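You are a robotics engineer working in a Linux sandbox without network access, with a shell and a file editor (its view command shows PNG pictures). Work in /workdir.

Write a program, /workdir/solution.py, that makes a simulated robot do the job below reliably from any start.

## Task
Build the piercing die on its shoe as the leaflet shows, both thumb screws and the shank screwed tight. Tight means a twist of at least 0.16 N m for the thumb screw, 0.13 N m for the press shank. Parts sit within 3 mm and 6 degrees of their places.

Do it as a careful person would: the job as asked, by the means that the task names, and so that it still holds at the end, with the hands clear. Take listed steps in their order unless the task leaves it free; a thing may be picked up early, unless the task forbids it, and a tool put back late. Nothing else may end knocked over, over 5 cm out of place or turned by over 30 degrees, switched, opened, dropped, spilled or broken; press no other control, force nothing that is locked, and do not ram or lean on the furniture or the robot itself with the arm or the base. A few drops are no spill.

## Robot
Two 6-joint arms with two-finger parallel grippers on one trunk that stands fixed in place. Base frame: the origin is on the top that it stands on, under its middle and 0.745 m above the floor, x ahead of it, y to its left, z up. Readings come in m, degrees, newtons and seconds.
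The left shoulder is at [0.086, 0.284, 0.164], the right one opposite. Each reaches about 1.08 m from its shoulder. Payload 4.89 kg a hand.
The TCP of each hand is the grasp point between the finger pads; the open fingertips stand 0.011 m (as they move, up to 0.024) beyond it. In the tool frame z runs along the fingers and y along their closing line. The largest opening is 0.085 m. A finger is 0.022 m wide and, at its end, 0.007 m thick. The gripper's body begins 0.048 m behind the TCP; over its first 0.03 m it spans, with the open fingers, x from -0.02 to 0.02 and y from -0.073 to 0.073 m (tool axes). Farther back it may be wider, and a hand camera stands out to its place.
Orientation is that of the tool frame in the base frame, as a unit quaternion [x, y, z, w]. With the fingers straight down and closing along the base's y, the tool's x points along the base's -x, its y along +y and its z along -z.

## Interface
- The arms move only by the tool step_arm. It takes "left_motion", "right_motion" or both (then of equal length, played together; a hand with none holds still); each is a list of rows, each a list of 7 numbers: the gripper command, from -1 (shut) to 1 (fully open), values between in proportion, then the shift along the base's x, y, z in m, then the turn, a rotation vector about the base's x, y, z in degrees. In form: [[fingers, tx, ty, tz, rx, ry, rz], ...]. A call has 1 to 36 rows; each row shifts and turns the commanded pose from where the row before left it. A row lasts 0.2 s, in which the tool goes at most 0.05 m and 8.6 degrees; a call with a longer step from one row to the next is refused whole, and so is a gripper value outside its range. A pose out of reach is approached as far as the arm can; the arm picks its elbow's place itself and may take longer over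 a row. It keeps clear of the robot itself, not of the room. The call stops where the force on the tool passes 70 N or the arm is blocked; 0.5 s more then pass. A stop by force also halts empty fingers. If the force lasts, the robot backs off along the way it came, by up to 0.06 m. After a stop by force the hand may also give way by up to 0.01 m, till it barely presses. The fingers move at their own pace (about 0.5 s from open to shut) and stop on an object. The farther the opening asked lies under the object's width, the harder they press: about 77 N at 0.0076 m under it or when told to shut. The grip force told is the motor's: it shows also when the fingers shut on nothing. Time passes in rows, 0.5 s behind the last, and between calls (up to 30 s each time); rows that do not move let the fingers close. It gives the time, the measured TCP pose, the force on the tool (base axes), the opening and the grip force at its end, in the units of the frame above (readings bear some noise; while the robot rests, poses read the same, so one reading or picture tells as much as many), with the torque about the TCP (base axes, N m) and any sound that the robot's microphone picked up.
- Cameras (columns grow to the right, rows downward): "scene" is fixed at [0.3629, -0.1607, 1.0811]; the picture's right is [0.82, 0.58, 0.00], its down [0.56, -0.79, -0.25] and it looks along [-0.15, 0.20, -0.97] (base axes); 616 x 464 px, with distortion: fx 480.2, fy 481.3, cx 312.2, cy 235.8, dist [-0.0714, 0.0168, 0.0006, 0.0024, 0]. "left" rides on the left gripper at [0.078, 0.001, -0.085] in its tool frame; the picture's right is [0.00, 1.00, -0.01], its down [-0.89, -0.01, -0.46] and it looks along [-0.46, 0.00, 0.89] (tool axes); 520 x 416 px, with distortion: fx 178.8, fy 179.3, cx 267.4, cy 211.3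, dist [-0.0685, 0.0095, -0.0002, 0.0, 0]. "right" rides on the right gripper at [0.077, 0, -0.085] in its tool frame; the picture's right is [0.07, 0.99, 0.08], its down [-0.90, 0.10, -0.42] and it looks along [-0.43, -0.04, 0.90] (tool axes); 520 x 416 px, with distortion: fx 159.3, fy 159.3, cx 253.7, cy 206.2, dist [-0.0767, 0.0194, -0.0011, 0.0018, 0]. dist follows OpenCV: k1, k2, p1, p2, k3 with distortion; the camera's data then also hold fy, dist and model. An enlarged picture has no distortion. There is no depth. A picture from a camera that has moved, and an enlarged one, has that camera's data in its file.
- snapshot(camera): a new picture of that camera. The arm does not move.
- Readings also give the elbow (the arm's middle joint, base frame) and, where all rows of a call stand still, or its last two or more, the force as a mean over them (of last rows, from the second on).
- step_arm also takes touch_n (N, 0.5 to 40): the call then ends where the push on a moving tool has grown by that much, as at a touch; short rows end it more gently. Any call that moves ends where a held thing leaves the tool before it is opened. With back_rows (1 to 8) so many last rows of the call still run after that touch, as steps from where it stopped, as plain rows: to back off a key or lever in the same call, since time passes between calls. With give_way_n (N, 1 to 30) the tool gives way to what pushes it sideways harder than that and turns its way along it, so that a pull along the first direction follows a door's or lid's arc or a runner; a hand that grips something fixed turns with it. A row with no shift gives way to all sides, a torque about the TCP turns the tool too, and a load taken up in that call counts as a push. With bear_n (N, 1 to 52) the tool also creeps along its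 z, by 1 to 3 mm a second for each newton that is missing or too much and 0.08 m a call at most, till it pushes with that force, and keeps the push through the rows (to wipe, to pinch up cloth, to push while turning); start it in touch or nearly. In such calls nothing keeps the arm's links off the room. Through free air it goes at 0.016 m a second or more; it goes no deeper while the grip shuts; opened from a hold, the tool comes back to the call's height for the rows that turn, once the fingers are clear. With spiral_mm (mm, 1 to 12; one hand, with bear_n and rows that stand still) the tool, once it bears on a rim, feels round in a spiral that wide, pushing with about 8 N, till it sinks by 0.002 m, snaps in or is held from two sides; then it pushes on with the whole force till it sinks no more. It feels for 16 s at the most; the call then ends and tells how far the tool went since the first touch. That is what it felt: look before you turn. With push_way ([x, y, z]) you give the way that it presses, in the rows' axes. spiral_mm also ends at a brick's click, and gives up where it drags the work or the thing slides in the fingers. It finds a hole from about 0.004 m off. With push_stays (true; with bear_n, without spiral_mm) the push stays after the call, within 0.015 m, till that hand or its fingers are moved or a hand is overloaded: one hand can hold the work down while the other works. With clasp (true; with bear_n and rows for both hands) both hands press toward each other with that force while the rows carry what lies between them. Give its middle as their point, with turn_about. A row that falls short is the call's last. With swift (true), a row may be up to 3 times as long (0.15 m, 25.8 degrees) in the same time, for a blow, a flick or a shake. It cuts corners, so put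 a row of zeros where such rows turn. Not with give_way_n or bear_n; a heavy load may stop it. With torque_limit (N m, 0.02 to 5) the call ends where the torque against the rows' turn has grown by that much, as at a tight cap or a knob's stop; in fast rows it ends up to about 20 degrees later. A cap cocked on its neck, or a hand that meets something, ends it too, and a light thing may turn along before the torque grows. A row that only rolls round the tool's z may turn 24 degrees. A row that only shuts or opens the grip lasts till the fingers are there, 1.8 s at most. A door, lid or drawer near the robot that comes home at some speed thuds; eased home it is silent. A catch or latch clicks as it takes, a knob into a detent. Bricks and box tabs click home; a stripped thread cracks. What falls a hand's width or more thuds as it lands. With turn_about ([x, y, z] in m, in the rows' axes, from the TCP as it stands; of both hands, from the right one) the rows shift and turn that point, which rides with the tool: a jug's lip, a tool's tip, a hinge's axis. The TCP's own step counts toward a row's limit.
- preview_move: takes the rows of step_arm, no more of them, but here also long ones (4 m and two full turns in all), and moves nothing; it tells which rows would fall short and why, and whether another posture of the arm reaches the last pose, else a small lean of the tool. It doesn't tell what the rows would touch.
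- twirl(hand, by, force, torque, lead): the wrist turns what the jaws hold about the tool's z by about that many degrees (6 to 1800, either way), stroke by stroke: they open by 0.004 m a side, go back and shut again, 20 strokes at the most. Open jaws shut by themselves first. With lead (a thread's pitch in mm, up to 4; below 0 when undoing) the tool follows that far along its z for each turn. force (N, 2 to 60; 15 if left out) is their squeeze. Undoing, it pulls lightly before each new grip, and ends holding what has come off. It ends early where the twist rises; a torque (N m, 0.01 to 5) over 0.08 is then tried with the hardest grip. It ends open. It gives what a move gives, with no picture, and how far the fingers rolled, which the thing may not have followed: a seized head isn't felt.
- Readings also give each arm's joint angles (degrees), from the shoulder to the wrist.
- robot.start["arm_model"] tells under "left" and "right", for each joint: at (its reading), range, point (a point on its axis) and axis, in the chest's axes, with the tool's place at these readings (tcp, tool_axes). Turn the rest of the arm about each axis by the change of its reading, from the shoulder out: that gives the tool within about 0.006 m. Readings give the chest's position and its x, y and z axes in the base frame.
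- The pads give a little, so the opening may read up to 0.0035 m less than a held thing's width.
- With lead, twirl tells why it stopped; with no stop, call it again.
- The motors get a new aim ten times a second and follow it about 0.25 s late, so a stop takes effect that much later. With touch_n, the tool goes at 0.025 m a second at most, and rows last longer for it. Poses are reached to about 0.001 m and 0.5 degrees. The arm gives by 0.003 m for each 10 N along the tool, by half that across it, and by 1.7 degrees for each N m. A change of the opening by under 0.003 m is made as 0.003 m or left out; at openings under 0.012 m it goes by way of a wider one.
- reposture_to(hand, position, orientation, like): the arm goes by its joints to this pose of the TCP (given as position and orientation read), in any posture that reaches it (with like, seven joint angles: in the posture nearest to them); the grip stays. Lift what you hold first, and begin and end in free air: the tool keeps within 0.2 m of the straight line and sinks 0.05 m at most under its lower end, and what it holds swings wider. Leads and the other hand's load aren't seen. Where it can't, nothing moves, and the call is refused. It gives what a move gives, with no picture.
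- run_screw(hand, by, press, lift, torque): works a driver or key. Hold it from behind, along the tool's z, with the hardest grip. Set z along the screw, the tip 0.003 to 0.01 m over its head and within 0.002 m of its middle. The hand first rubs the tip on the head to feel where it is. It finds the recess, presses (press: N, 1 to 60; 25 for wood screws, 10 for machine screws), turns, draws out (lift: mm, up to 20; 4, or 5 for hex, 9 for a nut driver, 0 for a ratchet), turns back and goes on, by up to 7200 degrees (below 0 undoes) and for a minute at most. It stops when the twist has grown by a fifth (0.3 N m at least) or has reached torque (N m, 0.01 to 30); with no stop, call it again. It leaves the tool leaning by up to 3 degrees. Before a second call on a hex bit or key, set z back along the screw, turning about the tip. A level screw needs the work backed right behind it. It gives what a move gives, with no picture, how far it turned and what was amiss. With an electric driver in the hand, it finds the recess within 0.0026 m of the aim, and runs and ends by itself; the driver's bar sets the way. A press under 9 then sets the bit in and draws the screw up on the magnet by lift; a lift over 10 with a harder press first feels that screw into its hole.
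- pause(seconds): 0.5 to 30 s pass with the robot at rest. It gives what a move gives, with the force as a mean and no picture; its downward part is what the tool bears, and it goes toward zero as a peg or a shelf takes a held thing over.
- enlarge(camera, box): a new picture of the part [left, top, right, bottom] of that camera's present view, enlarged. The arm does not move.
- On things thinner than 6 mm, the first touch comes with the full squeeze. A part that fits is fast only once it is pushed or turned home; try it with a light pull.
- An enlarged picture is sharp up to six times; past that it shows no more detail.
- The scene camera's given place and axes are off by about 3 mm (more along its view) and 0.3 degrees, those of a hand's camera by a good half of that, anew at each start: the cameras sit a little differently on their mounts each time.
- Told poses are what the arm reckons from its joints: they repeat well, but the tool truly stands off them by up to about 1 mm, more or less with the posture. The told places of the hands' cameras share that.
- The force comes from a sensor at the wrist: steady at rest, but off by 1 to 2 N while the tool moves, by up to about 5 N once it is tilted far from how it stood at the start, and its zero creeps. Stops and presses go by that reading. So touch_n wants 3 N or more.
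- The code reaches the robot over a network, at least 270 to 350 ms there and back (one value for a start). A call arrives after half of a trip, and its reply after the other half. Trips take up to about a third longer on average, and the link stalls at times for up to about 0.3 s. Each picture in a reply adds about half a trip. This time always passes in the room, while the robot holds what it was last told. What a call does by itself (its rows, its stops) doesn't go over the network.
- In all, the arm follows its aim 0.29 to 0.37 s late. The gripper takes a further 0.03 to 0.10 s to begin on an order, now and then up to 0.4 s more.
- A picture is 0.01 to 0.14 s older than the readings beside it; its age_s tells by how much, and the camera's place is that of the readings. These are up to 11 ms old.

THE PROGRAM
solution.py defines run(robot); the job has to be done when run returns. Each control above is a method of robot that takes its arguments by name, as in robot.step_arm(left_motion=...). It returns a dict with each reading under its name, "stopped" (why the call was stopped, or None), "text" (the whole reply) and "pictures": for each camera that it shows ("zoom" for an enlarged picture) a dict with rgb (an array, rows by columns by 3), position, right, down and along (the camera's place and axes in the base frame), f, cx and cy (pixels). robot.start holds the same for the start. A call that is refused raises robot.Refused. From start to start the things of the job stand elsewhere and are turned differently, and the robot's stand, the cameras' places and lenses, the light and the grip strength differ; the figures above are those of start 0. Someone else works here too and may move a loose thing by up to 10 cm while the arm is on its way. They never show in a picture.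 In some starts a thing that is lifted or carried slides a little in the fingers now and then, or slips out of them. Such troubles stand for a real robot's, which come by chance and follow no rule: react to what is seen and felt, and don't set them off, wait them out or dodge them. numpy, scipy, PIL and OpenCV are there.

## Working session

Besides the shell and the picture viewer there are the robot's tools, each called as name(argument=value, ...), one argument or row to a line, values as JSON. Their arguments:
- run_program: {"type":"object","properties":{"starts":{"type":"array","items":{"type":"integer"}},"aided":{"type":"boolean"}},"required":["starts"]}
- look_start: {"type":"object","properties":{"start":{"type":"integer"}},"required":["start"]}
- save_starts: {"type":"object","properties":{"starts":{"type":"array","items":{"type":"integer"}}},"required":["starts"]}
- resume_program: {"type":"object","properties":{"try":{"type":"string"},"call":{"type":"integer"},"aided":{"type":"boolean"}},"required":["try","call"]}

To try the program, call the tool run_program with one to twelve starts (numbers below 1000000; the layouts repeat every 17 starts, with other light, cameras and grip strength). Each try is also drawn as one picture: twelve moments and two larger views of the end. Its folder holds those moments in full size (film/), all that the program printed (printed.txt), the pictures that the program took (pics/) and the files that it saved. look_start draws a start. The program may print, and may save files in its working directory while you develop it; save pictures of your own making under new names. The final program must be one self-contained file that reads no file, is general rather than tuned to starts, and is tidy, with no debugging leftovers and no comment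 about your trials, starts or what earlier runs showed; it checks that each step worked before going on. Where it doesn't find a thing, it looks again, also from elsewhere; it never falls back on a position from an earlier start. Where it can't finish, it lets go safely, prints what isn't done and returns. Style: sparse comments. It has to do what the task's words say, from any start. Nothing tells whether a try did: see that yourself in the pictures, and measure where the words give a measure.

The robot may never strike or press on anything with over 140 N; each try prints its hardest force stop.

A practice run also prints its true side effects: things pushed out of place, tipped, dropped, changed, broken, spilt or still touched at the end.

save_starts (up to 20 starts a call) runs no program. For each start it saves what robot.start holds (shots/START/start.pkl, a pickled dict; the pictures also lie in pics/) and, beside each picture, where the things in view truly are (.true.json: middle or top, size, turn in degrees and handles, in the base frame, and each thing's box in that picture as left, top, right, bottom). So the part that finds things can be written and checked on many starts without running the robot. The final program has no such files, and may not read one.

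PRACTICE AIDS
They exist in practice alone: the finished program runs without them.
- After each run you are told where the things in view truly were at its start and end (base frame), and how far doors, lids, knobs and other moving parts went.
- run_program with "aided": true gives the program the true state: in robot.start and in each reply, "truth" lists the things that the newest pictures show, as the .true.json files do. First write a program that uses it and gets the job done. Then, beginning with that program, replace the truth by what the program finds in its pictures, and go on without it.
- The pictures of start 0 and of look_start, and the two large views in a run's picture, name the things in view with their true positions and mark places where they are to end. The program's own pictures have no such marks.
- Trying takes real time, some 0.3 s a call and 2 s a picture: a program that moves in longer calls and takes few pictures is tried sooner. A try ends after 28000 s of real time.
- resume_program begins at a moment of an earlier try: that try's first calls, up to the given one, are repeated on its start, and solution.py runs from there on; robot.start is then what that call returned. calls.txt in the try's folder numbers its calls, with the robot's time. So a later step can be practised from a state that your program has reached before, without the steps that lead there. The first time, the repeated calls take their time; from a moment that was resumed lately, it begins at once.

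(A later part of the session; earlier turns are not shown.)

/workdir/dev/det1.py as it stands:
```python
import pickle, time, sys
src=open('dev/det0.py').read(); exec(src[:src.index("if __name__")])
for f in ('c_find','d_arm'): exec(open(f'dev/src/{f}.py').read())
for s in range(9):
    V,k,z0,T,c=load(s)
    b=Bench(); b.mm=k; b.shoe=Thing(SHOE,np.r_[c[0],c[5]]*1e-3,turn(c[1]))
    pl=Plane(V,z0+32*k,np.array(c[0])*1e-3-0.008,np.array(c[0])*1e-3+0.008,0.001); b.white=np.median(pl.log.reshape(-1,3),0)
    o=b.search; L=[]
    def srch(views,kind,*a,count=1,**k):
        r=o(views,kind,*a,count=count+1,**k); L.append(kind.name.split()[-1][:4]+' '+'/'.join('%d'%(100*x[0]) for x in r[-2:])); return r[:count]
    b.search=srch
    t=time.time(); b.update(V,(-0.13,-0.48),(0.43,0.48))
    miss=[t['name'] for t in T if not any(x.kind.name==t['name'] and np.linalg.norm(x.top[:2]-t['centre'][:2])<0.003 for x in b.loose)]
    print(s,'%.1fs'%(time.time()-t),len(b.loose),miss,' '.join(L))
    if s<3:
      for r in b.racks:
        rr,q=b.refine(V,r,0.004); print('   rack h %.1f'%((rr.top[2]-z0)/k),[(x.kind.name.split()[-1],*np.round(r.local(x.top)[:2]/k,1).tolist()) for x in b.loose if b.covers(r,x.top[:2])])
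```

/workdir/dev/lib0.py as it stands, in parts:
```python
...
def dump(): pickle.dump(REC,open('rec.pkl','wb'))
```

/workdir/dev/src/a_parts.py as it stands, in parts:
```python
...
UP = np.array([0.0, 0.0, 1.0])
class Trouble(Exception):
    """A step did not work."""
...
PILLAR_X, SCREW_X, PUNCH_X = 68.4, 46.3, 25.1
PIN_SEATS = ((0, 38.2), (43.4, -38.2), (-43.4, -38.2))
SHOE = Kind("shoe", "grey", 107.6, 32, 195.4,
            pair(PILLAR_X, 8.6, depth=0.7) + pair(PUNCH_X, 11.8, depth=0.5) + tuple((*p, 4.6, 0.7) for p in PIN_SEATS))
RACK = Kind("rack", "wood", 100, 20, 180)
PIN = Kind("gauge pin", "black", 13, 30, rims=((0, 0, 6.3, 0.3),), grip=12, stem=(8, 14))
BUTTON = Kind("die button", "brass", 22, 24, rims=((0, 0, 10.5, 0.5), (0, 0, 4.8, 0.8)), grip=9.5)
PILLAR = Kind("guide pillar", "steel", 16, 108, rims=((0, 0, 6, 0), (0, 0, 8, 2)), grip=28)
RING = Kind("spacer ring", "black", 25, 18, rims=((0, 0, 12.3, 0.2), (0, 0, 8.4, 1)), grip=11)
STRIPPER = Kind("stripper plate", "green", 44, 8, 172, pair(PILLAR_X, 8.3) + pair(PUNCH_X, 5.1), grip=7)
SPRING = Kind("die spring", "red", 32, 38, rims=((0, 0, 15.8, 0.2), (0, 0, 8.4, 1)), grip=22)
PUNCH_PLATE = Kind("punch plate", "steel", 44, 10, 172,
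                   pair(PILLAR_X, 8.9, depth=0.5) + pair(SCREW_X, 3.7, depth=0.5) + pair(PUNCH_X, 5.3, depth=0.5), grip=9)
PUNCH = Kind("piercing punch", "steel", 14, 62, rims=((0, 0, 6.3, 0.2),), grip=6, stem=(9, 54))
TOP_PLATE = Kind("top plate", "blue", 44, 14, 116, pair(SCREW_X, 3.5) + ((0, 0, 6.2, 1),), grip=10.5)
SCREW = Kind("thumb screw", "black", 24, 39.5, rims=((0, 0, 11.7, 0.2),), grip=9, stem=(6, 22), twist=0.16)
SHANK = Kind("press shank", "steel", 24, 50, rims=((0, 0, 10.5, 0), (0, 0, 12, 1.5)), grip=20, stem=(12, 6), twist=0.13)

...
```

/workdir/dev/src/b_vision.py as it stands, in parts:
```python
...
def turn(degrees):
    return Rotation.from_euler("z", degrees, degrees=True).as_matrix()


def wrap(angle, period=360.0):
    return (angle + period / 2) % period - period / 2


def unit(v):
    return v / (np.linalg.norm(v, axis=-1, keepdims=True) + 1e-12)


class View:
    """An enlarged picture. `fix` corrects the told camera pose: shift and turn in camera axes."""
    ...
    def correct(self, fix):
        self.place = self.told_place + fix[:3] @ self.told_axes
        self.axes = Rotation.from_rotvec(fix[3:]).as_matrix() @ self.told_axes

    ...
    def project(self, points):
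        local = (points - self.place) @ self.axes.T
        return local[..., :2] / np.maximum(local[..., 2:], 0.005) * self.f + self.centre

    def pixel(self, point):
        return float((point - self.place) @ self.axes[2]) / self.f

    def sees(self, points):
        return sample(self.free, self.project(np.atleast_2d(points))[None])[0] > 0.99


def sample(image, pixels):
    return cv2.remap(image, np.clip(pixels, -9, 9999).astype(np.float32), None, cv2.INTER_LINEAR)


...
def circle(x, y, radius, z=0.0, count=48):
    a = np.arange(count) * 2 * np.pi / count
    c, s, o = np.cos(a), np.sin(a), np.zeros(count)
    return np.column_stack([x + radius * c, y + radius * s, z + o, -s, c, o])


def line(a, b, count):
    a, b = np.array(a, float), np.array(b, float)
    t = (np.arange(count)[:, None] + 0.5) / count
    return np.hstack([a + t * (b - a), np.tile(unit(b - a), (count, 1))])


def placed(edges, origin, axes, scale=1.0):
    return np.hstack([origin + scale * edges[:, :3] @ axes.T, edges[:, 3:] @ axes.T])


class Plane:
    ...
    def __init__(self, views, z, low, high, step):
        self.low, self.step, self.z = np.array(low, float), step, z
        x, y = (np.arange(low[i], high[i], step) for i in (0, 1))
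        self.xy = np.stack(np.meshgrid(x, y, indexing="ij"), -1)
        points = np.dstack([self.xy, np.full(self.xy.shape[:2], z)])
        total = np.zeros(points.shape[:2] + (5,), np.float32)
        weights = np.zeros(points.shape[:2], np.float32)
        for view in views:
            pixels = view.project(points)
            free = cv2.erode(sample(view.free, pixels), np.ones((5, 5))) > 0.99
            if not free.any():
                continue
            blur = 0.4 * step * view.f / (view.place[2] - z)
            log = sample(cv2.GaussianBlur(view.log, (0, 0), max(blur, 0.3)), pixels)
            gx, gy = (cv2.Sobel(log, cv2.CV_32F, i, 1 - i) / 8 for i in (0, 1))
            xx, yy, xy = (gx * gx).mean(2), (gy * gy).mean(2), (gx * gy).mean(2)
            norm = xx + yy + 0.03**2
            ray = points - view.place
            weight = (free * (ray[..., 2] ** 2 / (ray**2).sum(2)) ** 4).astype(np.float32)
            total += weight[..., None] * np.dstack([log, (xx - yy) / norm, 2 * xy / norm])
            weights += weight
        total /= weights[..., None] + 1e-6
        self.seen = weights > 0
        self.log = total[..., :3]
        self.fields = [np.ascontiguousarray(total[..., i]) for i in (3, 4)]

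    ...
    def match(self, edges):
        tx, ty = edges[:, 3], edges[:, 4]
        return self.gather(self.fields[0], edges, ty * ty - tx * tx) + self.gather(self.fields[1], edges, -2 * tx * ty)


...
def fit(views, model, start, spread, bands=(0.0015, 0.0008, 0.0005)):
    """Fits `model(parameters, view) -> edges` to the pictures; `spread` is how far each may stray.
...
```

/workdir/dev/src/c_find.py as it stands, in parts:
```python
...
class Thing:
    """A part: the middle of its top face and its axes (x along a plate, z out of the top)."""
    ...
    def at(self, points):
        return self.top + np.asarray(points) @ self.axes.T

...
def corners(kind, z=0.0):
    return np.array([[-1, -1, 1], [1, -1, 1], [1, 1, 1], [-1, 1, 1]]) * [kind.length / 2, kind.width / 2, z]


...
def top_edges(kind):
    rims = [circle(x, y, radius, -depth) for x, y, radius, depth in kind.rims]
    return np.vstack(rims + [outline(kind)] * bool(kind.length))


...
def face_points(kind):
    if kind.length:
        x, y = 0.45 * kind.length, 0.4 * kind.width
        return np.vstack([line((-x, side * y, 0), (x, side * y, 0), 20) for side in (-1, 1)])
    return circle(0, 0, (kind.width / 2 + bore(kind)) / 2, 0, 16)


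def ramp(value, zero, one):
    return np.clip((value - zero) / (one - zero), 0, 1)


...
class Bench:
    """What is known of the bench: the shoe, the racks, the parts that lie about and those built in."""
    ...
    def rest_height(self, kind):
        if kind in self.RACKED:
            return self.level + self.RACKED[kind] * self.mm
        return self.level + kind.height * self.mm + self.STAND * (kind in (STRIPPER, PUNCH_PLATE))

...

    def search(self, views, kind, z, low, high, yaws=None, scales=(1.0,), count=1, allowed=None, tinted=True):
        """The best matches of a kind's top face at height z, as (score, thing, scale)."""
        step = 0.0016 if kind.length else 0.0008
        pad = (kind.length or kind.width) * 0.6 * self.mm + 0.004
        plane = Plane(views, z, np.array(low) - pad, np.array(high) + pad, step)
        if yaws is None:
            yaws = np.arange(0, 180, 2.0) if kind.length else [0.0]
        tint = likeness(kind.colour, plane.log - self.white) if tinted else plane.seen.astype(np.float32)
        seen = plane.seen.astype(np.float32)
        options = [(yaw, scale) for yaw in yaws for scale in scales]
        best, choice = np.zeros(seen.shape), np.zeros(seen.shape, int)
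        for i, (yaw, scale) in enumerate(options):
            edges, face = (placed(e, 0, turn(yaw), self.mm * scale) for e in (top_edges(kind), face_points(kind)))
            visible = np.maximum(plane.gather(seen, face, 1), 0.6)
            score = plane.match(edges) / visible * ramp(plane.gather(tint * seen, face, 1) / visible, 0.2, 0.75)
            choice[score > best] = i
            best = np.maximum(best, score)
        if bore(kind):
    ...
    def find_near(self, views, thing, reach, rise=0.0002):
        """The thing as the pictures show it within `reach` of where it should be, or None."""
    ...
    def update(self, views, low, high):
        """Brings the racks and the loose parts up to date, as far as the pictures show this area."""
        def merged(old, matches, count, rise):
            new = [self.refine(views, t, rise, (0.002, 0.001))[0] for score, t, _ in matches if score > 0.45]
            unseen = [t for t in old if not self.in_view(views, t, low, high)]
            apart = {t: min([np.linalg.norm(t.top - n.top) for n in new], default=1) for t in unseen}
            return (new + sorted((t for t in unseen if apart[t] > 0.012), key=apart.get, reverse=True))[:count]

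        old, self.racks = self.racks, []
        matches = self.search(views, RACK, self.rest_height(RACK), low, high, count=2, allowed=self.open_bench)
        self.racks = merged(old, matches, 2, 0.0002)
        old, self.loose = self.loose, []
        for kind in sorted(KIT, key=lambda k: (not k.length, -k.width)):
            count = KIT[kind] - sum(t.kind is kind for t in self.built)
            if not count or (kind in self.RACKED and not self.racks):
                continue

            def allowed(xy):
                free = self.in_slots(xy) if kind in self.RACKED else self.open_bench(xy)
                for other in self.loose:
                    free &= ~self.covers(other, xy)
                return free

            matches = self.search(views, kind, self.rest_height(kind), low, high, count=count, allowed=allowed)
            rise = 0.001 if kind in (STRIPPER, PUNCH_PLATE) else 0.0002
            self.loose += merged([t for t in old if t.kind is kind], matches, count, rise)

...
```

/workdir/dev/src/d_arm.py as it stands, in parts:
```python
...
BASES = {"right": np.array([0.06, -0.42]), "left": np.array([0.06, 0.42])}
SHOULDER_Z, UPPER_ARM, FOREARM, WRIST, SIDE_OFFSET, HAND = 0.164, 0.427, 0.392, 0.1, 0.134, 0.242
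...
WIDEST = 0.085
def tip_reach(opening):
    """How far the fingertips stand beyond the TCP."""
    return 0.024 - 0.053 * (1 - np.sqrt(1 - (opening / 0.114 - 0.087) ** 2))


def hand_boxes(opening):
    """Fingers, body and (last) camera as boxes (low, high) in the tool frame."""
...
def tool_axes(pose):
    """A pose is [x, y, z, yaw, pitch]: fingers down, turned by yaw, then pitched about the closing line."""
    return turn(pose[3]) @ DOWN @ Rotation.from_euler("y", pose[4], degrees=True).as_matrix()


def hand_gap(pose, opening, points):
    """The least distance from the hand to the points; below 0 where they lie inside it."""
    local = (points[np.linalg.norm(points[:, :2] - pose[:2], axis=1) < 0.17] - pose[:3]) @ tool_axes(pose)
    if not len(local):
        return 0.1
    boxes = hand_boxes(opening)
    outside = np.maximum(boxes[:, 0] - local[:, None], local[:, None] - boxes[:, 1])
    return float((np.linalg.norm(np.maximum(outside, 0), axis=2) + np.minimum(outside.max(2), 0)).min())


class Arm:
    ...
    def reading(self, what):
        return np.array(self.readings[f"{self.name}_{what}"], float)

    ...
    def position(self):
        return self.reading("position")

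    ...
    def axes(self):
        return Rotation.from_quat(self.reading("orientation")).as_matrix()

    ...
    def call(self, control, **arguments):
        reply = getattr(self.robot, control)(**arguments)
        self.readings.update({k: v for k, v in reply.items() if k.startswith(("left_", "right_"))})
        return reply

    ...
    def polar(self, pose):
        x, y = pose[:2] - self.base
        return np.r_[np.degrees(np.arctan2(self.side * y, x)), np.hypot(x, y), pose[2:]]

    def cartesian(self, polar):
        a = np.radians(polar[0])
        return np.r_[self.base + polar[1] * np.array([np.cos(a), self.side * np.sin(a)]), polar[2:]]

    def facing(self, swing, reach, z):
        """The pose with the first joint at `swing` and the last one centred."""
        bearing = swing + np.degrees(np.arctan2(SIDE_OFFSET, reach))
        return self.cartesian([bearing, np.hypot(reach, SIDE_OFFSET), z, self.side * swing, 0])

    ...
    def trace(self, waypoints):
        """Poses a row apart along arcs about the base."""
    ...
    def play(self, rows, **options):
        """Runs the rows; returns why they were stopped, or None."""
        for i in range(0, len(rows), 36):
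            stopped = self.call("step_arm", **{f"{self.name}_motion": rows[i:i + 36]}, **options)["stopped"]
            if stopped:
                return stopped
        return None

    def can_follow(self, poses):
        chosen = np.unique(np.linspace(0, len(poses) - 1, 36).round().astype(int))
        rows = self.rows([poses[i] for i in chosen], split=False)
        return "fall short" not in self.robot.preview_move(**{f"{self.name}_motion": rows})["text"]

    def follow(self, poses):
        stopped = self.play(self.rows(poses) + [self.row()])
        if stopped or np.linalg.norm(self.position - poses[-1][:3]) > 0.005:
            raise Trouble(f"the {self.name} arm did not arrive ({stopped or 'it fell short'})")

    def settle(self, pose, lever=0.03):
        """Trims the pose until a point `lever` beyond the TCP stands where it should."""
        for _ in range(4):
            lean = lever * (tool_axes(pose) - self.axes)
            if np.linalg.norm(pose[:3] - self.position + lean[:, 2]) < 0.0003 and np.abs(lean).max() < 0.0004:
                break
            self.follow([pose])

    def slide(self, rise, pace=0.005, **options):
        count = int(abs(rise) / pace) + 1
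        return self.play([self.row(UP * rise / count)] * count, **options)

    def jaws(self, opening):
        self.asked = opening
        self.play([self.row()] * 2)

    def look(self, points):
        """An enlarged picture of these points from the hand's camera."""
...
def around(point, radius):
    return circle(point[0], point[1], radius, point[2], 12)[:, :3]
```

```bash
cd /workdir && python3 - <<'E'
import re
p='/workdir/dev/src/b_vision.py'; s=open(p).read()
a=s.index("        points = np.dstack([self.xy, np.full"); b=s.index("        total /= weights[..., None] + 1e-6")
s=s[:a]+'''        total = np.zeros((len(x), len(y), 5), np.float32)
        weights = np.zeros((len(x), len(y)), np.float32)
        for view in views:
            free = cv2.erode(view.laid_flat(view.free, (x[0], y[0], z), step, weights.shape), np.ones((5, 5))) > 0.99
            if not free.any():
                continue
            column, row, columns, rows = cv2.boundingRect(free.astype(np.uint8))
            part = np.s_[row:row + rows, column:column + columns]
            blurred = cv2.GaussianBlur(view.log, (0, 0), max(0.4 * step * view.f / (view.place[2] - z), 0.3))
            log = view.laid_flat(blurred, (x[row], y[column], z), step, (rows, columns))
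            gx, gy = (cv2.Sobel(log, cv2.CV_32F, i, 1 - i) / 8 for i in (0, 1))
            xx, yy, xy = (np.einsum("ijk,ijk->ij", a, b) / 3 for a, b in ((gx, gx), (gy, gy), (gx, gy)))
            norm = xx + yy + 0.03**2
            aside = (x[part[0], None] - view.place[0]) ** 2 + (y[part[1]] - view.place[1]) ** 2
            weight = free[part] / (1 + aside / (view.place[2] - z) ** 2).astype(np.float32) ** 4
            total[part] += weight[..., None] * np.dstack([log, (xx - yy) / norm, 2 * xy / norm])
            weights[part] += weight
'''+s[b:]
s=s.replace('''    def pixel(self, point):''','''    def laid_flat(self, image, corner, step, shape):
        lens = np.array([[self.f, 0, self.centre[0]], [0, self.f, self.centre[1]], [0, 0, 1]])
        grid = np.column_stack([(0, step, 0), (step, 0, 0), corner - self.place])
        return cv2.warpPerspective(image, lens @ self.axes @ grid, shape[::-1], flags=cv2.INTER_LINEAR | cv2.WARP_INVERSE_MAP)

    def pixel(self, point):''')
open(p,'w').write(s)

p='/workdir/dev/src/c_find.py'; s=open(p).read()
s=s.replace('''count=1, allowed=None, tinted=True):''','''count=1, allowed=None, tinted=True, step=None):''')
s=s.replace('''        step = 0.0016 if kind.length else 0.0008
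''','''        if kind.length and yaws is None:
            rough = self.search(views, kind, z, low, high, np.arange(0, 180, 4.0), scales, count + 4, allowed, tinted, 0.0032)
            fine = [self.search(views, kind, z, t.top[:2] - 0.005, t.top[:2] + 0.005, t.yaw + np.arange(-3, 3.1, 1.5))[0]
                    for score, t, _ in rough if score > 0.2]
            return sorted(fine, key=lambda match: -match[0])[:count]
        step = step or (0.0016 if kind.length else 0.0008)
''')
s=s.replace('''        if yaws is None:
            yaws = np.arange(0, 180, 2.0) if kind.length else [0.0]
''','').replace("for yaw in yaws for scale in scales]","for yaw in (yaws if kind.length else [0.0]) for scale in scales]")
s=s.replace("self.racks = merged(old, matches, 2, 0.0002)","self.racks = merged(old, matches, 2, 0.002)")
s=s.replace('''            matches = self.search(views, kind, self.rest_height(kind), low, high, count=count, allowed=allowed)
''','''            areas = [(r.top[:2] - 0.08, r.top[:2] + 0.08) for r in self.racks] if kind in self.RACKED else [(low, high)]
            matches = [m for area in areas for m in self.search(views, kind, self.rest_height(kind), *area, count=count, allowed=allowed)]
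            matches.sort(key=lambda match: -match[0])
''')
open(p,'w').write(s)
p='/workdir/dev/src/a_parts.py'; s=open(p).read()
s=s.replace("grip=12, stem=(8, 14)","grip=14, stem=(8, 12)").replace("stem=(12, 6)","stem=(12, 7)").replace('100, 20, 180','100, 19.5, 180')
open(p,'w').write(s)
E
cat > dev/src/e_move.py <<'E'
# ---------------------------------------------------------------- getting about

WALL_BEHIND_SHOE = 0.39  # as far back as an elbow's axis may go
FLASK = np.array([-0.55, 0.39])  # in the shoe's frame
POST_BEARING = 76  # beyond this bearing the camera post is in the way


def column(centre, radius, top):
    return np.vstack([circle(*centre, radius, z, 36)[:, :3] for z in np.arange(0, top, 0.02)])


ROBOT_BODY = np.vstack([column((0, 0), 0.056, 0.11), column((0, 0), 0.03, 0.5)] + [column(b, 0.068, 0.24) for b in BASES.values()])


class Mover:
    """Moves one arm at a time over the bench while the other stands folded upright."""

    def __init__(self, robot, bench):
        readings = dict(robot.start)
        self.arms = [Arm(robot, name, readings) for name in ("right", "left")]
        self.bench = bench
        self.folded = {}

    def other(self, arm):
        return self.arms[arm is self.arms[0]]

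    def obstacles(self, without=None):
        return np.vstack([self.bench.skin(t) for t in self.bench.things() if t is not without] + [np.zeros((0, 3))])

    def sweep_is_clear(self, arm, start, end):
        """Whether the low shoulder housing passes the tall parts between these angles of the first joint."""
        points = self.obstacles()
        for point in points[points[:, 2] > 0.094]:
            bearing, distance, _ = arm.polar(point)
            if distance < 0.215 and min(start, end) + 68 < bearing < max(start, end) + 112:
                return False
        return True

    def arm_is_clear(self, arm, pose):
        posture = arm.posture(pose)
        if posture is None or posture[1] < 0.205:
            return False
        upper, shoe = posture[2], self.bench.shoe
        if shoe is None:
            return upper[-1, 0] > -0.13
        local = shoe.local(upper)
        return local[-1, 1] < WALL_BEHIND_SHOE and np.linalg.norm(local[upper[:, 2] < 0.36, :2] - FLASK, axis=1).min() > 0.125

    def way_for(self, arm, xy):
        """The best angle of the other arm's first joint for work at xy, and the room that it leaves."""
        idle = self.other(arm)
        now = self.folded.get(idle, 20)
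        options = [(swing, np.linalg.norm(idle.cartesian([swing + 90, 0.14]) - xy))
                   for swing in (now, 45, -160) if swing == now or self.sweep_is_clear(idle, now, swing)]
        return max(options, key=lambda option: min(option[1], 0.26))

    def fold(self, arm):
        if arm not in self.folded:
            self.travel(arm, arm.facing(20, 0.42, max(arm.position[2], 0.3)))
            arm.follow(arm.trace([arm.pose, arm.facing(20, 0.38, 0.58), arm.facing(20, 0.16, 0.7)]))
            self.folded[arm] = 20

    def swing(self, arm, angle):
        if self.folded[arm] != angle:
            arm.follow(arm.trace([arm.pose, arm.facing(angle, 0.16, 0.7)]))
            self.folded[arm] = angle

    def bring_in(self, arm, xy):
        """Makes this arm the working one, with room at xy."""
        self.fold(self.other(arm))
        self.swing(self.other(arm), self.way_for(arm, xy)[0])
        if arm in self.folded:
            self.swing(arm, 20)
            arm.follow(arm.trace([arm.pose, arm.facing(20, 0.38, 0.58), arm.facing(25, 0.42, 0.3)]))
            del self.folded[arm]

    def routes(self, arm, start, goal, load=None):
        """Ways to the goal that rise, cross above the parts and around the post, and sink."""
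        def gates(pose):
            bearing, distance = arm.polar(pose)[:2]
            if bearing < POST_BEARING + 3:
                return [pose]
            options = (0.33, 0.29, 0.38) if distance < 0.42 else (distance + 0.03, distance + 0.09, distance - 0.04)
            return [pose] + [arm.cartesian([POST_BEARING, d, *pose[2:]]) for d in options]

        def gap(poses, z, points):
            return min(hand_gap(np.r_[p[:2], z, p[3:]], opening, points, load) for p in poses)

        opening, points = max(arm.asked, arm.opening), self.obstacles()
        low = min(start[2], goal[2])
        margin = min(0.02, gap([start, goal], low, ROBOT_BODY) - 0.002)
        for first in gates(start):
            for last in gates(goal):
                flat = [start] + arm.trace([start, first, last, goal])
                z = next(z for z in np.arange(low, 0.6, 0.01) if gap(flat, z, points) > 0.015)
                across = [np.r_[p[:2], max(p[2], z), p[3:]] for p in (start, first, last, goal)]
                poses = arm.trace([start] + across + [goal])
                if gap(flat, z, ROBOT_BODY) > margin and all(self.arm_is_clear(arm, p) for p in poses):
                    yield poses

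    def travel(self, arm, goal, load=None):
        for poses in self.routes(arm, arm.pose, goal, load):
            if len(poses) < 3 or arm.can_follow(poses):
                return arm.follow(poses)
        raise Trouble(f"the {arm.name} arm has no clear way")

    def visit(self, arm, goal):
        self.bring_in(arm, goal[:2])
        self.travel(arm, goal)

    def yaws(self, arm, xy, given=None):
        """Tool yaws within the wrist's range at xy: any, or those along a given line."""
        bearing, distance, _ = arm.polar(np.r_[xy, 0])
        centre = arm.side * (bearing - np.degrees(np.arcsin(min(SIDE_OFFSET / distance, 1))))
        if given is None:
            return centre + np.arange(-150, 151, 10.0), centre
        offsets = wrap(given + np.array([0, 180]) - centre)
        return centre + offsets[np.abs(offsets) < 168], centre


E
python3 - <<'E'
p='/workdir/dev/src/d_arm.py'; s=open(p).read()
s=s.replace('def hand_gap(pose, opening, points):\n    """The least distance from the hand to the points; below 0 where they lie inside it."""','def hand_gap(pose, opening, points, load=None):\n    """The least distance from the hand and the box of its load to the points; below 0 where they lie inside."""')
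s=s.replace("    boxes = hand_boxes(opening)\n    outside","    boxes = hand_boxes(opening) if load is None else np.vstack([hand_boxes(opening), [load]])\n    outside")
open(p,'w').write(s)
E
cat > dev/src/f_job.py <<'E'
# ---------------------------------------------------------------- the job


@dataclass(frozen=True)
class Seat:
    """Where a part ends, in drawing units in the shoe's frame, and how far it slides on the way in."""

    kind: Kind
    x: float
    y: float
    top: float
    entry: float


def both(kind, x, top, entry):
    return [Seat(kind, side * x, 0, top, entry) for side in (-1, 1)]


LEAFLET = (both(BUTTON, PUNCH_X, 12, 12) + [Seat(PIN, x, y, 18, 12) for x, y in PIN_SEATS]
           + both(PILLAR, PILLAR_X, 84, 24) + both(RING, PILLAR_X, 18, 84) + [Seat(STRIPPER, 0, 0, 26, 66)]
           + both(SPRING, PILLAR_X, 64, 58) + [Seat(PUNCH_PLATE, 0, 0, 74, 20)] + both(PUNCH, PUNCH_X, 82, 54)
           + [Seat(TOP_PLATE, 0, 0, 88, 10)] + both(SCREW, SCREW_X, 105.5, 22) + [Seat(SHANK, 0, 0, 131, 7)])


def raised(pose, rise):
    return pose + np.r_[0, 0, rise, 0, 0]


class Job:
    def __init__(self, robot):
        self.robot = robot
        self.bench = Bench()
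        self.mover = Mover(robot, self.bench)
        self.shoe_for = {}

    # ---- getting to know the bench

    def find_shoe(self, arm):
        bench = self.bench
        for x, y, yaw in ((0.22, 0.06, 90), (0.16, 0.0, 170), (0.25, -0.04, 20)):
            self.mover.visit(arm, np.array([x, y, 0.22, yaw, 0]))
            view = arm.look(around((0.17, 0, 0.02), 0.17))
            score, shoe, scale = bench.search([view], SHOE, 0.025, (0.08, -0.1), (0.27, 0.1), np.arange(66, 115, 1.5),
                                              np.arange(0.92, 1.09, 0.02), tinted=False)[0]
            if score > 0.55:
                bench.shoe, bench.mm = shoe, bench.mm * scale
                return
        raise Trouble("the shoe was not found")

    def feel_shoe(self, arm):
        """The height of the shoe's top, by a light touch."""
        spot = self.bench.shoe.at(np.array([0, -36, 0]) * self.bench.mm)
        arm.asked = 0.0
        self.mover.travel(arm, np.r_[spot + UP * (tip_reach(0) + 0.018), arm.side * 90, 0])
        arm.jaws(0.0)
        free = arm.reading("force")[2]
        if not arm.slide(-0.04, 0.001, touch_n=4):
            raise Trouble("the shoe was not felt")
        arm.call("pause", seconds=0.5)
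        height = arm.position[2] - tip_reach(0)
        arm.slide(0.03, 0.02)
        arm.asked = WIDEST
        return height

    def calibrate(self, arm):
        """Measures the shoe and this hand's camera mount together, from views all round."""
        bench = self.bench
        self.mover.bring_in(arm, bench.shoe.top[:2])
        height = self.feel_shoe(arm)
        guess = Thing(SHOE, np.r_[bench.shoe.top[:2], height], bench.shoe.axes)
        model, views, marks = top_edges(SHOE), [], []
        for yaw, aside, rise in ((90, 0.02, 0.09), (150, 0.07, 0.17), (210, 0.03, 0.11), (30, 0.07, 0.11), (-50, 0.04, 0.13)):
            yaw *= arm.side
            self.mover.travel(arm, np.r_[guess.top + turn(yaw) @ (aside, 0, rise), yaw, 0])
            view = arm.look(guess.at(corners(SHOE) * bench.mm * 1.2))
            score, shoe, scale = bench.search([view], SHOE, height, guess.top[:2] - 0.015, guess.top[:2] + 0.015,
                                              guess.yaw + np.arange(-2, 2.1), np.arange(0.94, 1.065, 0.012), tinted=False, step=0.001)[0]
            if score > 0.5:
                def flat(p, _=None):
                    return placed(model, (p[0], p[1], height), turn(p[2]), p[3])

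                p = fit([view], flat, [*shoe.top[:2], shoe.yaw, bench.mm * scale], [0.003, 0.003, 2, 2e-5])[0]
                views.append(view)
                marks.append(view.project(flat(p)[::8, :3]))
        if len(views) < 4:
            raise Trouble(f"the {arm.name} camera did not see the shoe well enough")

        def joint(p, view):
            view.correct(p[4:])
            return placed(model, (p[0], p[1], height), turn(p[2]), p[3])

        def misses(change):
            seen = [view.project(joint(start + change * spread, view)[::8, :3]) for view in views]
            return np.r_[(np.array(seen) - marks).ravel(), change]

        start = np.r_[guess.top[:2], guess.yaw, bench.mm, np.zeros(6)]
        spread = np.array([0.02, 0.02, 5, 5e-5] + [0.002] * 3 + [0.004] * 3)
        p = start + least_squares(misses, np.zeros(10)).x * spread
        p = fit(views, joint, p, spread, (0.001, 0.0006))[0]
        arm.fix, bench.mm = p[4:], p[3]
        bench.shoe = self.shoe_for[arm] = Thing(SHOE, np.r_[p[:2], height], turn(p[2]))
        face = bench.shoe.at(face_points(SHOE)[:, :3] * bench.mm)
        bench.white = np.median(np.vstack([sample(v.log, v.project(face)[None])[0][v.sees(face)] for v in views]), axis=0)

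    def survey(self, arm):
        """Looks over the middle of the bench and the other arm's half of it."""
        mover, views = self.mover, []
        for stands, target in ((((0.27, 0.07),), (0.26, 0.04)), (((0.28, 0.32),), (0.26, 0.3)), (((0.1, 0.25), (0.14, 0.13)), (0.03, 0.21))):
            for x, y in stands:
                goal = np.array([x, arm.side * y, 0.23, arm.side * 90, 0])
                if mover.way_for(arm, goal[:2])[1] > 0.2:
                    arm.asked = WIDEST
                    mover.visit(arm, goal)
                    middle = np.array([target[0], arm.side * target[1], 0.02])
                    views.append(arm.look(around(middle, 0.18)))
                    self.bench.update(views, middle[:2] - 0.19, middle[:2] + 0.19)
                    break

    # ---- picking

    def grip_pose(self, thing, yaw, pitch):
        kind, mm = thing.kind, self.bench.mm
        pose = np.r_[thing.top - UP * kind.grip * mm / 2, yaw, pitch]
        along = tool_axes(pose)[:, 2]
        overlap = (kind.grip * mm / 2 - 0.011 * abs(np.sin(np.radians(pitch)))) / -along[2]
        pose[:3] -= along * (tip_reach(kind.width * mm) - overlap)
        return pose

    def grasps(self, thing):
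        """Ways to take the thing, best first, as (cost, arm, pose, opening)."""
        mover, kind = self.mover, thing.kind
        points, options = mover.obstacles(thing), []
        for arm in mover.arms:
            if mover.way_for(arm, thing.top[:2])[1] < 0.19:
                continue
            yaws, centre = mover.yaws(arm, thing.top[:2], thing.yaw if kind.length else None)
            for pitch in (0,) if kind.twist else (0, -10, 10, -20, 20):
                for yaw in yaws:
                    pose = self.grip_pose(thing, yaw, pitch)
                    if not all(mover.arm_is_clear(arm, raised(pose, rise)) for rise in (0, 0.04 + kind.height * self.bench.mm)):
                        continue
                    opening = kind.width * self.bench.mm + 0.012
                    gap = min(hand_gap(raised(pose, rise), opening, points) for rise in (0, 0.02))
                    body = min(hand_gap(raised(pose, rise), opening, ROBOT_BODY) for rise in (0, 0.06))
                    if gap > 0.0005 and body > 0:
                        cost = (abs(pitch) / 5 + 1.5 * (arm in mover.folded) + abs(yaw - centre) / 300
                                + 6 * ramp(gap, 0.012, 0) ** 2 + 4 * ramp(body, 0.03, 0) ** 2)
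                        options.append((cost, arm, pose, opening))
        return sorted(options, key=lambda option: option[0])

    def hover_over(self, thing):
        """Brings a hand above the thing; returns the arm and its grip pose."""
        mover, tries = self.mover, {}
        for _, arm, pose, opening in self.grasps(thing):
            key = arm, pose[4]
            tries[key] = tries.get(key, 0) + 1
            hover = raised(pose, thing.kind.grip * self.bench.mm + 0.025)
            if tries[key] > 4 or next(mover.routes(arm, arm.facing(45, 0.42, 0.2), hover), None) is None:
                continue
            mover.bring_in(arm, pose[:2])
            arm.asked = opening
            poses = next(mover.routes(arm, arm.pose, hover), None)
            if poses and arm.can_follow(poses + [pose]):
                arm.follow(poses)
                return arm, pose
        raise Trouble(f"no hand can get at the {thing.kind.name}")

    def look_at(self, arm, thing, margin=0.012):
        kind, mm = thing.kind, self.bench.mm
        if kind.length:
            return arm.look(thing.at(corners(kind) * mm + np.sign(corners(kind)) * margin))
        return arm.look(around(thing.top, kind.width * mm / 2 + margin))

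    def pick(self, kind):
        bench = self.bench
        for _ in range(5):
            things = [t for t in bench.loose if t.kind is kind]
            if not things:
                for arm in sorted(self.mover.arms, key=lambda a: a in self.mover.folded):
                    self.survey(arm)
                continue
            thing = min(things, key=lambda t: min([o[0] for o in self.grasps(t)], default=99))
            arm, pose = self.hover_over(thing)
            found = bench.find_near([self.look_at(arm, thing)], thing, 0.006, 0.001 if kind.length else 0.0002)
            bench.loose.remove(thing)
            if found is None:
                continue
            pose = self.grip_pose(found, pose[3] + wrap(found.yaw - thing.yaw), pose[4])
            arm.settle(raised(pose, kind.grip * bench.mm + 0.008))
            if arm.slide(pose[2] - arm.position[2], 0.004, touch_n=6):
                arm.slide(0.04, 0.02)
                continue
            arm.jaws(kind.width * bench.mm - 0.009)
            held = Thing(kind, (found.top - arm.position) @ arm.axes, arm.axes.T @ found.axes)
            held.top[1] = 0
            up = unit(held.axes[:, 2] * [1, 0, 1])
            held.axes = np.column_stack([np.cross((0, 1, 0), up), (0, 1, 0), up])
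            if abs(arm.opening - kind.width * bench.mm + 0.001) > 0.004:
                arm.jaws(kind.width * bench.mm + 0.012)
                arm.slide(0.04, 0.02)
                continue
            arm.slide(0.035, 0.006)
            self.look_in_hand(arm, held)
            return arm, held
        raise Trouble(f"no {kind.name} could be picked up")

    def in_world(self, arm, held):
        return Thing(held.kind, arm.position + arm.axes @ held.top, arm.axes @ held.axes)

    def look_in_hand(self, arm, held):
        skin = self.bench.skin(self.in_world(arm, held))
        return arm.look(skin + 0.012 * unit(skin - skin.mean(0)))

    # ---- placing

    def seat_for(self, arm, seat):
        shoe = self.shoe_for[arm]
        return Thing(seat.kind, shoe.at(np.array([seat.x, seat.y, seat.top]) * self.bench.mm), shoe.axes)

    def holding_pose(self, held, top, yaw):
        pose = np.r_[top, yaw, np.degrees(np.arcsin(held.axes[0, 2]))]
        pose[:3] -= tool_axes(pose) @ held.top
        return pose

    def place(self, arm, held, seat):
        bench, mover, kind = self.bench, self.mover, held.kind
        target = self.seat_for(arm, seat)
        release = kind.width * bench.mm + 0.008
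        yaws, centre = mover.yaws(arm, target.top[:2], target.yaw if kind.length else None)
        points = np.vstack([mover.obstacles(), ROBOT_BODY])
        points = points[np.linalg.norm(points[:, :2] - target.top[:2], axis=1) > 0.009]

        def cost(yaw):
            gap = hand_gap(self.holding_pose(held, target.top, yaw), release, points)
            return 6 * ramp(gap, 0.015, -0.005) ** 2 + abs(yaw - centre) / 300 + abs(yaw - arm.pose[3]) / 600

        home = self.holding_pose(held, target.top, min(yaws, key=cost))
        skin = bench.skin(held)
        entry = seat.entry * bench.mm
        mover.travel(arm, raised(home, entry + 0.02), (skin.min(0), skin.max(0)))
        arm.settle(raised(home, entry + 0.008), skin[:, 2].max())
        self.look_in_hand(arm, held)
        arm.slide(-0.014, 0.0015, touch_n=6) or arm.slide(home[2] - 0.006 - arm.position[2], 0.003, touch_n=6)
        arm.play([arm.row()] * 4, bear_n=12, push_way=[0, 0, -1])
        if kind.twist:
            self.screw(arm, held)
        else:
            arm.jaws(release)
        arm.slide(0.025 + max(kind.grip, seat.entry * (kind in (RING, SPRING))) * bench.mm, 0.012)
        self.look_at(arm, target)
        bench.built.append(target)

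    def screw(self, arm, held):
        for _ in range(4):
            reply = arm.call("twirl", hand=arm.name, by=900, force=15, torque=held.kind.twist * 1.5, lead=1.5)
            if "tight" in reply["text"] or reply["stopped"]:
                break
        arm.jaws(held.kind.width * self.bench.mm + 0.008)

    def build(self):
        self.find_shoe(self.mover.arms[0])
        for arm in self.mover.arms:
            self.calibrate(arm)
            self.survey(arm)
        for seat in LEAFLET:
            arm, held = self.pick(seat.kind)
            self.place(arm, held, seat)


def run(robot):
    Job(robot).build()
E
cat > dev/hooks.py <<'E'


# ======================= DEV HOOKS =======================
import time as _time, pickle as _pickle, traceback as _tb, functools as _ft
np.set_printoptions(precision=4, suppress=True, linewidth=250)
class _Rec:
    def __init__(s, robot):
        s.r=robot; s.start=robot.start; s.Refused=robot.Refused; s.n=0; s.f=open('log.txt','w'); s.truth={}; s.t0=_time.time(); s.npic=0; s.items=[]; s.sim=0
        s.see(robot.start)
    def log(s,*a): print(*a,file=s.f); s.f.flush()
    def see(s,r):
        for t in r.get('truth') or []:
            k=(t['name'],*t['centre'],t['tilt'])
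            if k not in s.truth:
                s.truth[k]=1; s.log('      TRUTH',t['name'],t['centre'],'yaw',t['yaw'],'tilt',t['tilt'],t['foot_top_z'])
    def __getattr__(s,name):
        def f(**k):
            s.n+=1
            try: r=getattr(s.r,name)(**k)
            except s.Refused as e:
                s.log('  #%d'%s.n,name,'REFUSED',e); raise
            h=k.get('hand') or ('left' if 'left_motion' in k else 'right' if 'right_motion' in k else s.__dict__.get('h','right')); s.h=h
            a={q:v for q,v in k.items() if not q.endswith('_motion')}; m=''
            if h+'_motion' in k:
                M=np.array(k[h+'_motion']); m='%s n%d g%.1f d%s w%s'%(h[0],len(M),(M[-1,0]+1)*42.5,np.round(M[:,1:4].sum(0)*1e3,1).tolist(),np.round(M[:,4:].sum(0),1).tolist())
            o=''
            if h+'_position' in r:
                s.sim=r['time_s']; R=Rotation.from_quat(r[h+'_orientation']).as_matrix()
                o='t%.0f p%s lean%s F%s T%s o%.1f/%.0f'%(r['time_s'],np.round(np.array(r[h+'_position'])*1e3,1).tolist(),np.round(np.degrees(R[:2,2]),1).tolist(),r[h+'_force'],r[h+'_ft_torque'],r[h+'_opening']*1e3,r[h+'_finger_force'])
            extra=[l for l in r['text'].split('\n') if not l.startswith(('time_s','left_','right_','chest','left joints','right joints')) and 'times; it has' not in l]
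            if r.get('pictures'): s.npic+=1; o+=' PIC%d'%s.npic
            s.log('  #%d'%s.n,name,m,a or '','->',o,' | '.join(extra)); s.see(r); s.last=r
            return r
        return f
def _fmt(x):
    if isinstance(x,Thing): return '<%s %s yaw%.1f up%s>'%(x.kind.name,np.round(x.top*1e3,1).tolist(),x.yaw,np.round(x.axes[:,2],3).tolist())
    if isinstance(x,Kind): return x.name
    if isinstance(x,Arm): return x.name
    if isinstance(x,View): return 'PIC%d'%x.n
    if isinstance(x,Seat): return 'seat(%s %g %g)'%(x.kind.name,x.x,x.y)
    if isinstance(x,(list,tuple)): return '['+', '.join(_fmt(y) for y in x[:6])+']'
    if isinstance(x,np.ndarray): return str(x) if x.size<8 else 'array'
    if isinstance(x,float): return '%.4g'%x
    return str(x)
def _plain(x):
    if isinstance(x,Thing): return ('Thing',x.kind.name,x.top.copy(),x.axes.copy())
    if isinstance(x,Kind): return ('Kind',x.name)
    if isinstance(x,View): return ('View',x.n,x.fix0,x.hulls0)
    if isinstance(x,Arm): return ('Arm',x.name,x.position,x.axes,x.opening)
    if isinstance(x,(list,tuple)): return [_plain(y) for y in x]
    if isinstance(x,dict): return {k:_plain(v) for k,v in x.items() if isinstance(k,str)}
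    if isinstance(x,Seat): return _fmt(x)
    return None if callable(x) else x
def _wrap(cls,name,keep=False):
    if not hasattr(cls,name): return
    g=getattr(cls,name)
    def f(self,*a,**k):
        _R.log('>',name,*[_fmt(x) for x in a],'[real %.0f]'%(_time.time()-_R.t0))
        if keep: item=dict(name=name,call=_R.n,args=_plain(a),kw=_plain(k),bench=_plain(vars(_J.bench)),truth=_R.last.get('truth')); _R.items.append(item)
        try: r=g(self,*a,**k)
        except Trouble as e:
            _R.log('!',name,'TROUBLE',e); raise
        if keep: item['result']=_plain(r)
        if r is not None or keep: _R.log('<',name,_fmt(r))
        if name=='calibrate': _R.log('< shoe',_fmt(self.bench.shoe),'mm',self.bench.mm,'fix',a[0].fix)
        if name=='update': _R.log('< loose',len(self.racks),len(self.loose),' '.join('%s(%d,%d)'%(t.kind.name.split()[-1],*(t.top[:2]*1e3)) for t in self.loose))
        return r
    setattr(cls,name,f)
_vi=View.__init__
def _vinit(self,picture,fix,hulls=()):
    _vi(self,picture,fix,hulls); self.n=_R.npic; self.fix0=np.array(fix); self.hulls0=np.array(hulls)
View.__init__=_vinit
_ji=Job.__init__
def _jinit(self,robot):
    global _J
    _J=self; _ji(self,robot)
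Job.__init__=_jinit
for _n in HOOK_JOB: _wrap(Job,_n)
for _n in HOOK_KEEP: _wrap(Job,_n,True); _wrap(Bench,_n,True)
_run=run
def run(robot):
    global _R
    _R=_Rec(robot)
    try: _run(_R)
    except Exception: _R.log(_tb.format_exc()); print(_tb.format_exc()[-300:])
    finally:
        _pickle.dump(_R.items,open('items.pkl','wb')); _R.log('END real %.0f sim %.0f'%(_time.time()-_R.t0,_R.sim))
E
cat > dev/build.py <<'E'
import sys, glob
s=''.join(open(f).read() for f in sorted(glob.glob('/workdir/dev/src/*.py')))
open('/workdir/dev/main.py','w').write(s)
if 'final' not in sys.argv:
    h=open('/workdir/dev/hooks.py').read()
    h=h.replace('HOOK_JOB',repr(open('/workdir/dev/hook_job.txt').read().split())).replace('HOOK_KEEP',repr(open('/workdir/dev/hook_keep.txt').read().split()))
    s+=h
    for extra in sys.argv[1:]: s+='\n'+open(extra).read()
open('/workdir/solution.py','w').write(s)
compile(s,'solution.py','exec')
E
echo "find_shoe feel_shoe calibrate survey hover_over pick place screw" > dev/hook_job.txt; echo "update find_near look_in_hand look_at" > dev/hook_keep.txt
python3 dev/build.py && python3 -c "import solution" && timeout 100 python3 dev/det1.py | grep -v "rack h" | cut -c1-200 | head -4
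```

```text
Traceback (most recent call last):
  File "/workdir/dev/det1.py", line 12, in <module>
    t=time.time(); b.update(V,(-0.13,-0.48),(0.43,0.48))
                   ~~~~~~~~^^^^^^^^^^^^^^^^^^^^^^^^^^^^^
  File "<string>", line 182, in update
  File "/workdir/dev/det1.py", line 10, in srch
    r=o(views,kind,*a,count=count+1,**k); L.append(kind.name.split()[-1][:4]+' '+'/'.join('%d'%(100*x[0]) for x in r[-2:])); return r[:count]
  File "<string>", line 110, in search
  File "/workdir/dev/det1.py", line 10, in srch
    r=o(views,kind,*a,count=count+1,**k); L.append(kind.name.split()[-1][:4]+' '+'/'.join('%d'%(100*x[0]) for x in r[-2:])); return r[:count]
TypeError: Bench.search() got multiple values for argument 'count'
```

run_program(
  starts=[0,2,11],
  aided=true,
)

```text
start 0: the program ran to its end; ended at 69 s after 33 calls; force stops 0; side effects: none; picture: runs/009_start0/film.png
truly, at the start (base frame, m): guide pillar middle [0.225, -0.335, 0.052], turned 137.0 degrees; die button middle [0.204, -0.139, 0.006], turned 107.0 degrees; spacer ring middle [0.274, 0.027, 0.004], turned 89.0 degrees; die spring middle [0.266, -0.054, 0.013], turned 86.0 degrees; piercing punch middle [0.235, 0.193, 0.03], turned 38.0 degrees; guide pillar middle [0.231, -0.278, 0.052], turned -24.0 degrees; die button middle [0.086, 0.227, 0.006], turned 70.0 degrees; spacer ring middle [0.317, 0.09, 0.004], turned 50.0 degrees; die spring middle [0.014, 0.281, 0.013], turned 112.0 degrees; piercing punch middle [0.28, 0.177, 0.03], turned 177.0 degrees; gauge pin middle [0.237, -0.221, 0.015], turned -24.0 degrees; gauge pin middle [0.278, -0.283, 0.015], turned 180.0 degrees; gauge pin middle [0.284, -0.226, 0.015], turned 7.0 degrees; stripper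 plate middle [0.08, -0.141, 0.02], turned -51.0 degrees; punch plate middle [-0.025, -0.177, 0.021], turned -80.0 degrees; top plate middle [0.024, 0.179, 0.002], turned 120.0 degrees
truly, at the end (base frame, m): guide pillar middle [0.225, -0.335, 0.052], turned 137.0 degrees; die button middle [0.204, -0.139, 0.006], turned 107.0 degrees; spacer ring middle [0.274, 0.027, 0.004], turned 89.0 degrees; die spring middle [0.266, -0.054, 0.013], turned 86.0 degrees; piercing punch middle [0.235, 0.193, 0.03], turned 38.0 degrees; guide pillar middle [0.231, -0.278, 0.052], turned -24.0 degrees; die button middle [0.086, 0.227, 0.006], turned 70.0 degrees; spacer ring middle [0.317, 0.09, 0.004], turned 50.0 degrees; die spring middle [0.014, 0.281, 0.013], turned 112.0 degrees; piercing punch middle [0.28, 0.177, 0.03], turned 177.0 degrees; gauge pin middle [0.237, -0.221, 0.015], turned -24.0 degrees; gauge pin middle [0.278, -0.283, 0.015], turned 180.0 degrees; gauge pin middle [0.284, -0.226, 0.015], turned 7.0 degrees; stripper plate middle [0.08, -0.141, 0.02], turned -51.0 degrees; punch plate middle [-0.025, -0.177, 0.021], turned -80.0 degrees; top plate middle [0.024, 0.179, 0.002], turned 120.0 degrees
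pose, arm.facing(angle, 0.16, 0.7)]))
    ~~~~~~~~~~^^^^^^^^^^^^^^^^^^^^^^^^^^^^^^^^^^^^^^^^^^^^^^^^^^^^^
  File "solution.py", line 589, in follow
    raise Trouble(f"the {self.name} arm did not arrive ({stopped or 'it fell short'})")
<run_path>.Trouble: the left arm did not arrive (it fell short)

start 2: the program ran to its end; ended at 67 s after 33 calls; force stops 0; side effects: none; picture: runs/009_start2/film.png
truly, at the start (base frame, m): guide pillar middle [0.268, -0.283, 0.051], turned -175.0 degrees; die button middle [0.155, 0.147, 0.005], turned 68.0 degrees; spacer ring middle [0.236, -0.144, 0.002], turned 150.0 degrees; die spring middle [0.352, 0.01, 0.012], turned 99.0 degrees; piercing punch middle [0.226, 0.201, 0.029], turned -163.0 degrees; guide pillar middle [0.277, -0.226, 0.051], turned -28.0 degrees; die button middle [0.277, 0.103, 0.005], turned 92.0 degrees; spacer ring middle [0.323, 0.089, 0.002], turned 104.0 degrees; die spring middle [0.077, 0.163, 0.012], turned 139.0 degrees; piercing punch middle [0.274, 0.196, 0.029], turned 13.0 degrees; gauge pin middle [0.285, -0.17, 0.014], turned -160.0 degrees; gauge pin middle [0.324, -0.233, 0.014], turned 66.0 degrees; gauge pin middle [0.332, -0.177, 0.014], turned 160.0 degrees; stripper plate middle [0.05, -0.205, 0.018], turned -76.0 degrees; punch plate middle [0.124, -0.176, 0.019], turned -70.0 degrees; top plate middle [-0.027, 0.155, 0.001], turned 131.0 degrees
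truly, at the end (base frame, m): guide pillar middle [0.268, -0.283, 0.051], turned -175.0 degrees; die button middle [0.155, 0.147, 0.005], turned 68.0 degrees; spacer ring middle [0.236, -0.144, 0.002], turned 150.0 degrees; die spring middle [0.352, 0.01, 0.012], turned 99.0 degrees; piercing punch middle [0.226, 0.201, 0.029], turned -163.0 degrees; guide pillar middle [0.277, -0.226, 0.051], turned -28.0 degrees; die button middle [0.277, 0.103, 0.005], turned 92.0 degrees; spacer ring middle [0.323, 0.089, 0.002], turned 104.0 degrees; die spring middle [0.077, 0.163, 0.012], turned 139.0 degrees; piercing punch middle [0.274, 0.196, 0.029], turned 13.0 degrees; gauge pin middle [0.285, -0.17, 0.014], turned -160.0 degrees; gauge pin middle [0.324, -0.233, 0.014], turned 66.0 degrees; gauge pin middle [0.332, -0.177, 0.014], turned 160.0 degrees; stripper plate middle [0.05, -0.205, 0.018], turned -76.0 degrees; punch plate middle [0.124, -0.176, 0.019], turned -70.0 degrees; top plate middle [-0.027, 0.155, 0.001], turned 131.0 degrees
pose, arm.facing(angle, 0.16, 0.7)]))
    ~~~~~~~~~~^^^^^^^^^^^^^^^^^^^^^^^^^^^^^^^^^^^^^^^^^^^^^^^^^^^^^
  File "solution.py", line 589, in follow
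    raise Trouble(f"the {self.name} arm did not arrive ({stopped or 'it fell short'})")
<run_path>.Trouble: the left arm did not arrive (it fell short)

start 11: the program ran to its end; ended at 65 s after 33 calls; force stops 0; side effects: none; picture: runs/009_start11/film.png
truly, at the start (base frame, m): guide pillar middle [0.206, -0.287, 0.058], turned -138.0 degrees; die button middle [0.324, -0.057, 0.011], turned 90.0 degrees; spacer ring middle [0.279, -0.018, 0.009], turned 93.0 degrees; die spring middle [0.18, 0.17, 0.018], turned 106.0 degrees; piercing punch middle [0.245, 0.196, 0.035], turned 149.0 degrees; guide pillar middle [0.195, -0.23, 0.058], turned 157.0 degrees; die button middle [0.072, 0.298, 0.011], turned 145.0 degrees; spacer ring middle [0.33, 0.145, 0.009], turned 88.0 degrees; die spring middle [0.332, -0.001, 0.018], turned 98.0 degrees; piercing punch middle [0.291, 0.211, 0.035], turned 161.0 degrees; gauge pin middle [0.184, -0.174, 0.02], turned 178.0 degrees; gauge pin middle [0.242, -0.221, 0.02], turned -34.0 degrees; gauge pin middle [0.231, -0.164, 0.02], turned 68.0 degrees; stripper plate middle [0.024, -0.156, 0.025], turned -77.0 degrees; punch plate middle [0.097, -0.143, 0.026], turned 102.0 degrees; top plate middle [0.043, 0.217, 0.007], turned 90.0 degrees
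truly, at the end (base frame, m): guide pillar middle [0.206, -0.287, 0.058], turned -138.0 degrees; die button middle [0.324, -0.057, 0.011], turned 90.0 degrees; spacer ring middle [0.279, -0.018, 0.009], turned 93.0 degrees; die spring middle [0.18, 0.17, 0.018], turned 106.0 degrees; piercing punch middle [0.245, 0.196, 0.035], turned 149.0 degrees; guide pillar middle [0.195, -0.23, 0.058], turned 157.0 degrees; die button middle [0.072, 0.298, 0.011], turned 145.0 degrees; spacer ring middle [0.33, 0.145, 0.009], turned 88.0 degrees; die spring middle [0.332, -0.001, 0.018], turned 98.0 degrees; piercing punch middle [0.291, 0.211, 0.035], turned 161.0 degrees; gauge pin middle [0.184, -0.174, 0.02], turned 178.0 degrees; gauge pin middle [0.242, -0.221, 0.02], turned -34.0 degrees; gauge pin middle [0.231, -0.164, 0.02], turned 68.0 degrees; stripper plate middle [0.024, -0.156, 0.025], turned -77.0 degrees; punch plate middle [0.097, -0.143, 0.026], turned 102.0 degrees; top plate middle [0.043, 0.217, 0.007], turned 90.0 degrees
pose, arm.facing(angle, 0.16, 0.7)]))
    ~~~~~~~~~~^^^^^^^^^^^^^^^^^^^^^^^^^^^^^^^^^^^^^^^^^^^^^^^^^^^^^
  File "solution.py", line 589, in follow
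    raise Trouble(f"the {self.name} arm did not arrive ({stopped or 'it fell short'})")
<run_path>.Trouble: the left arm did not arrive (it fell short)
```

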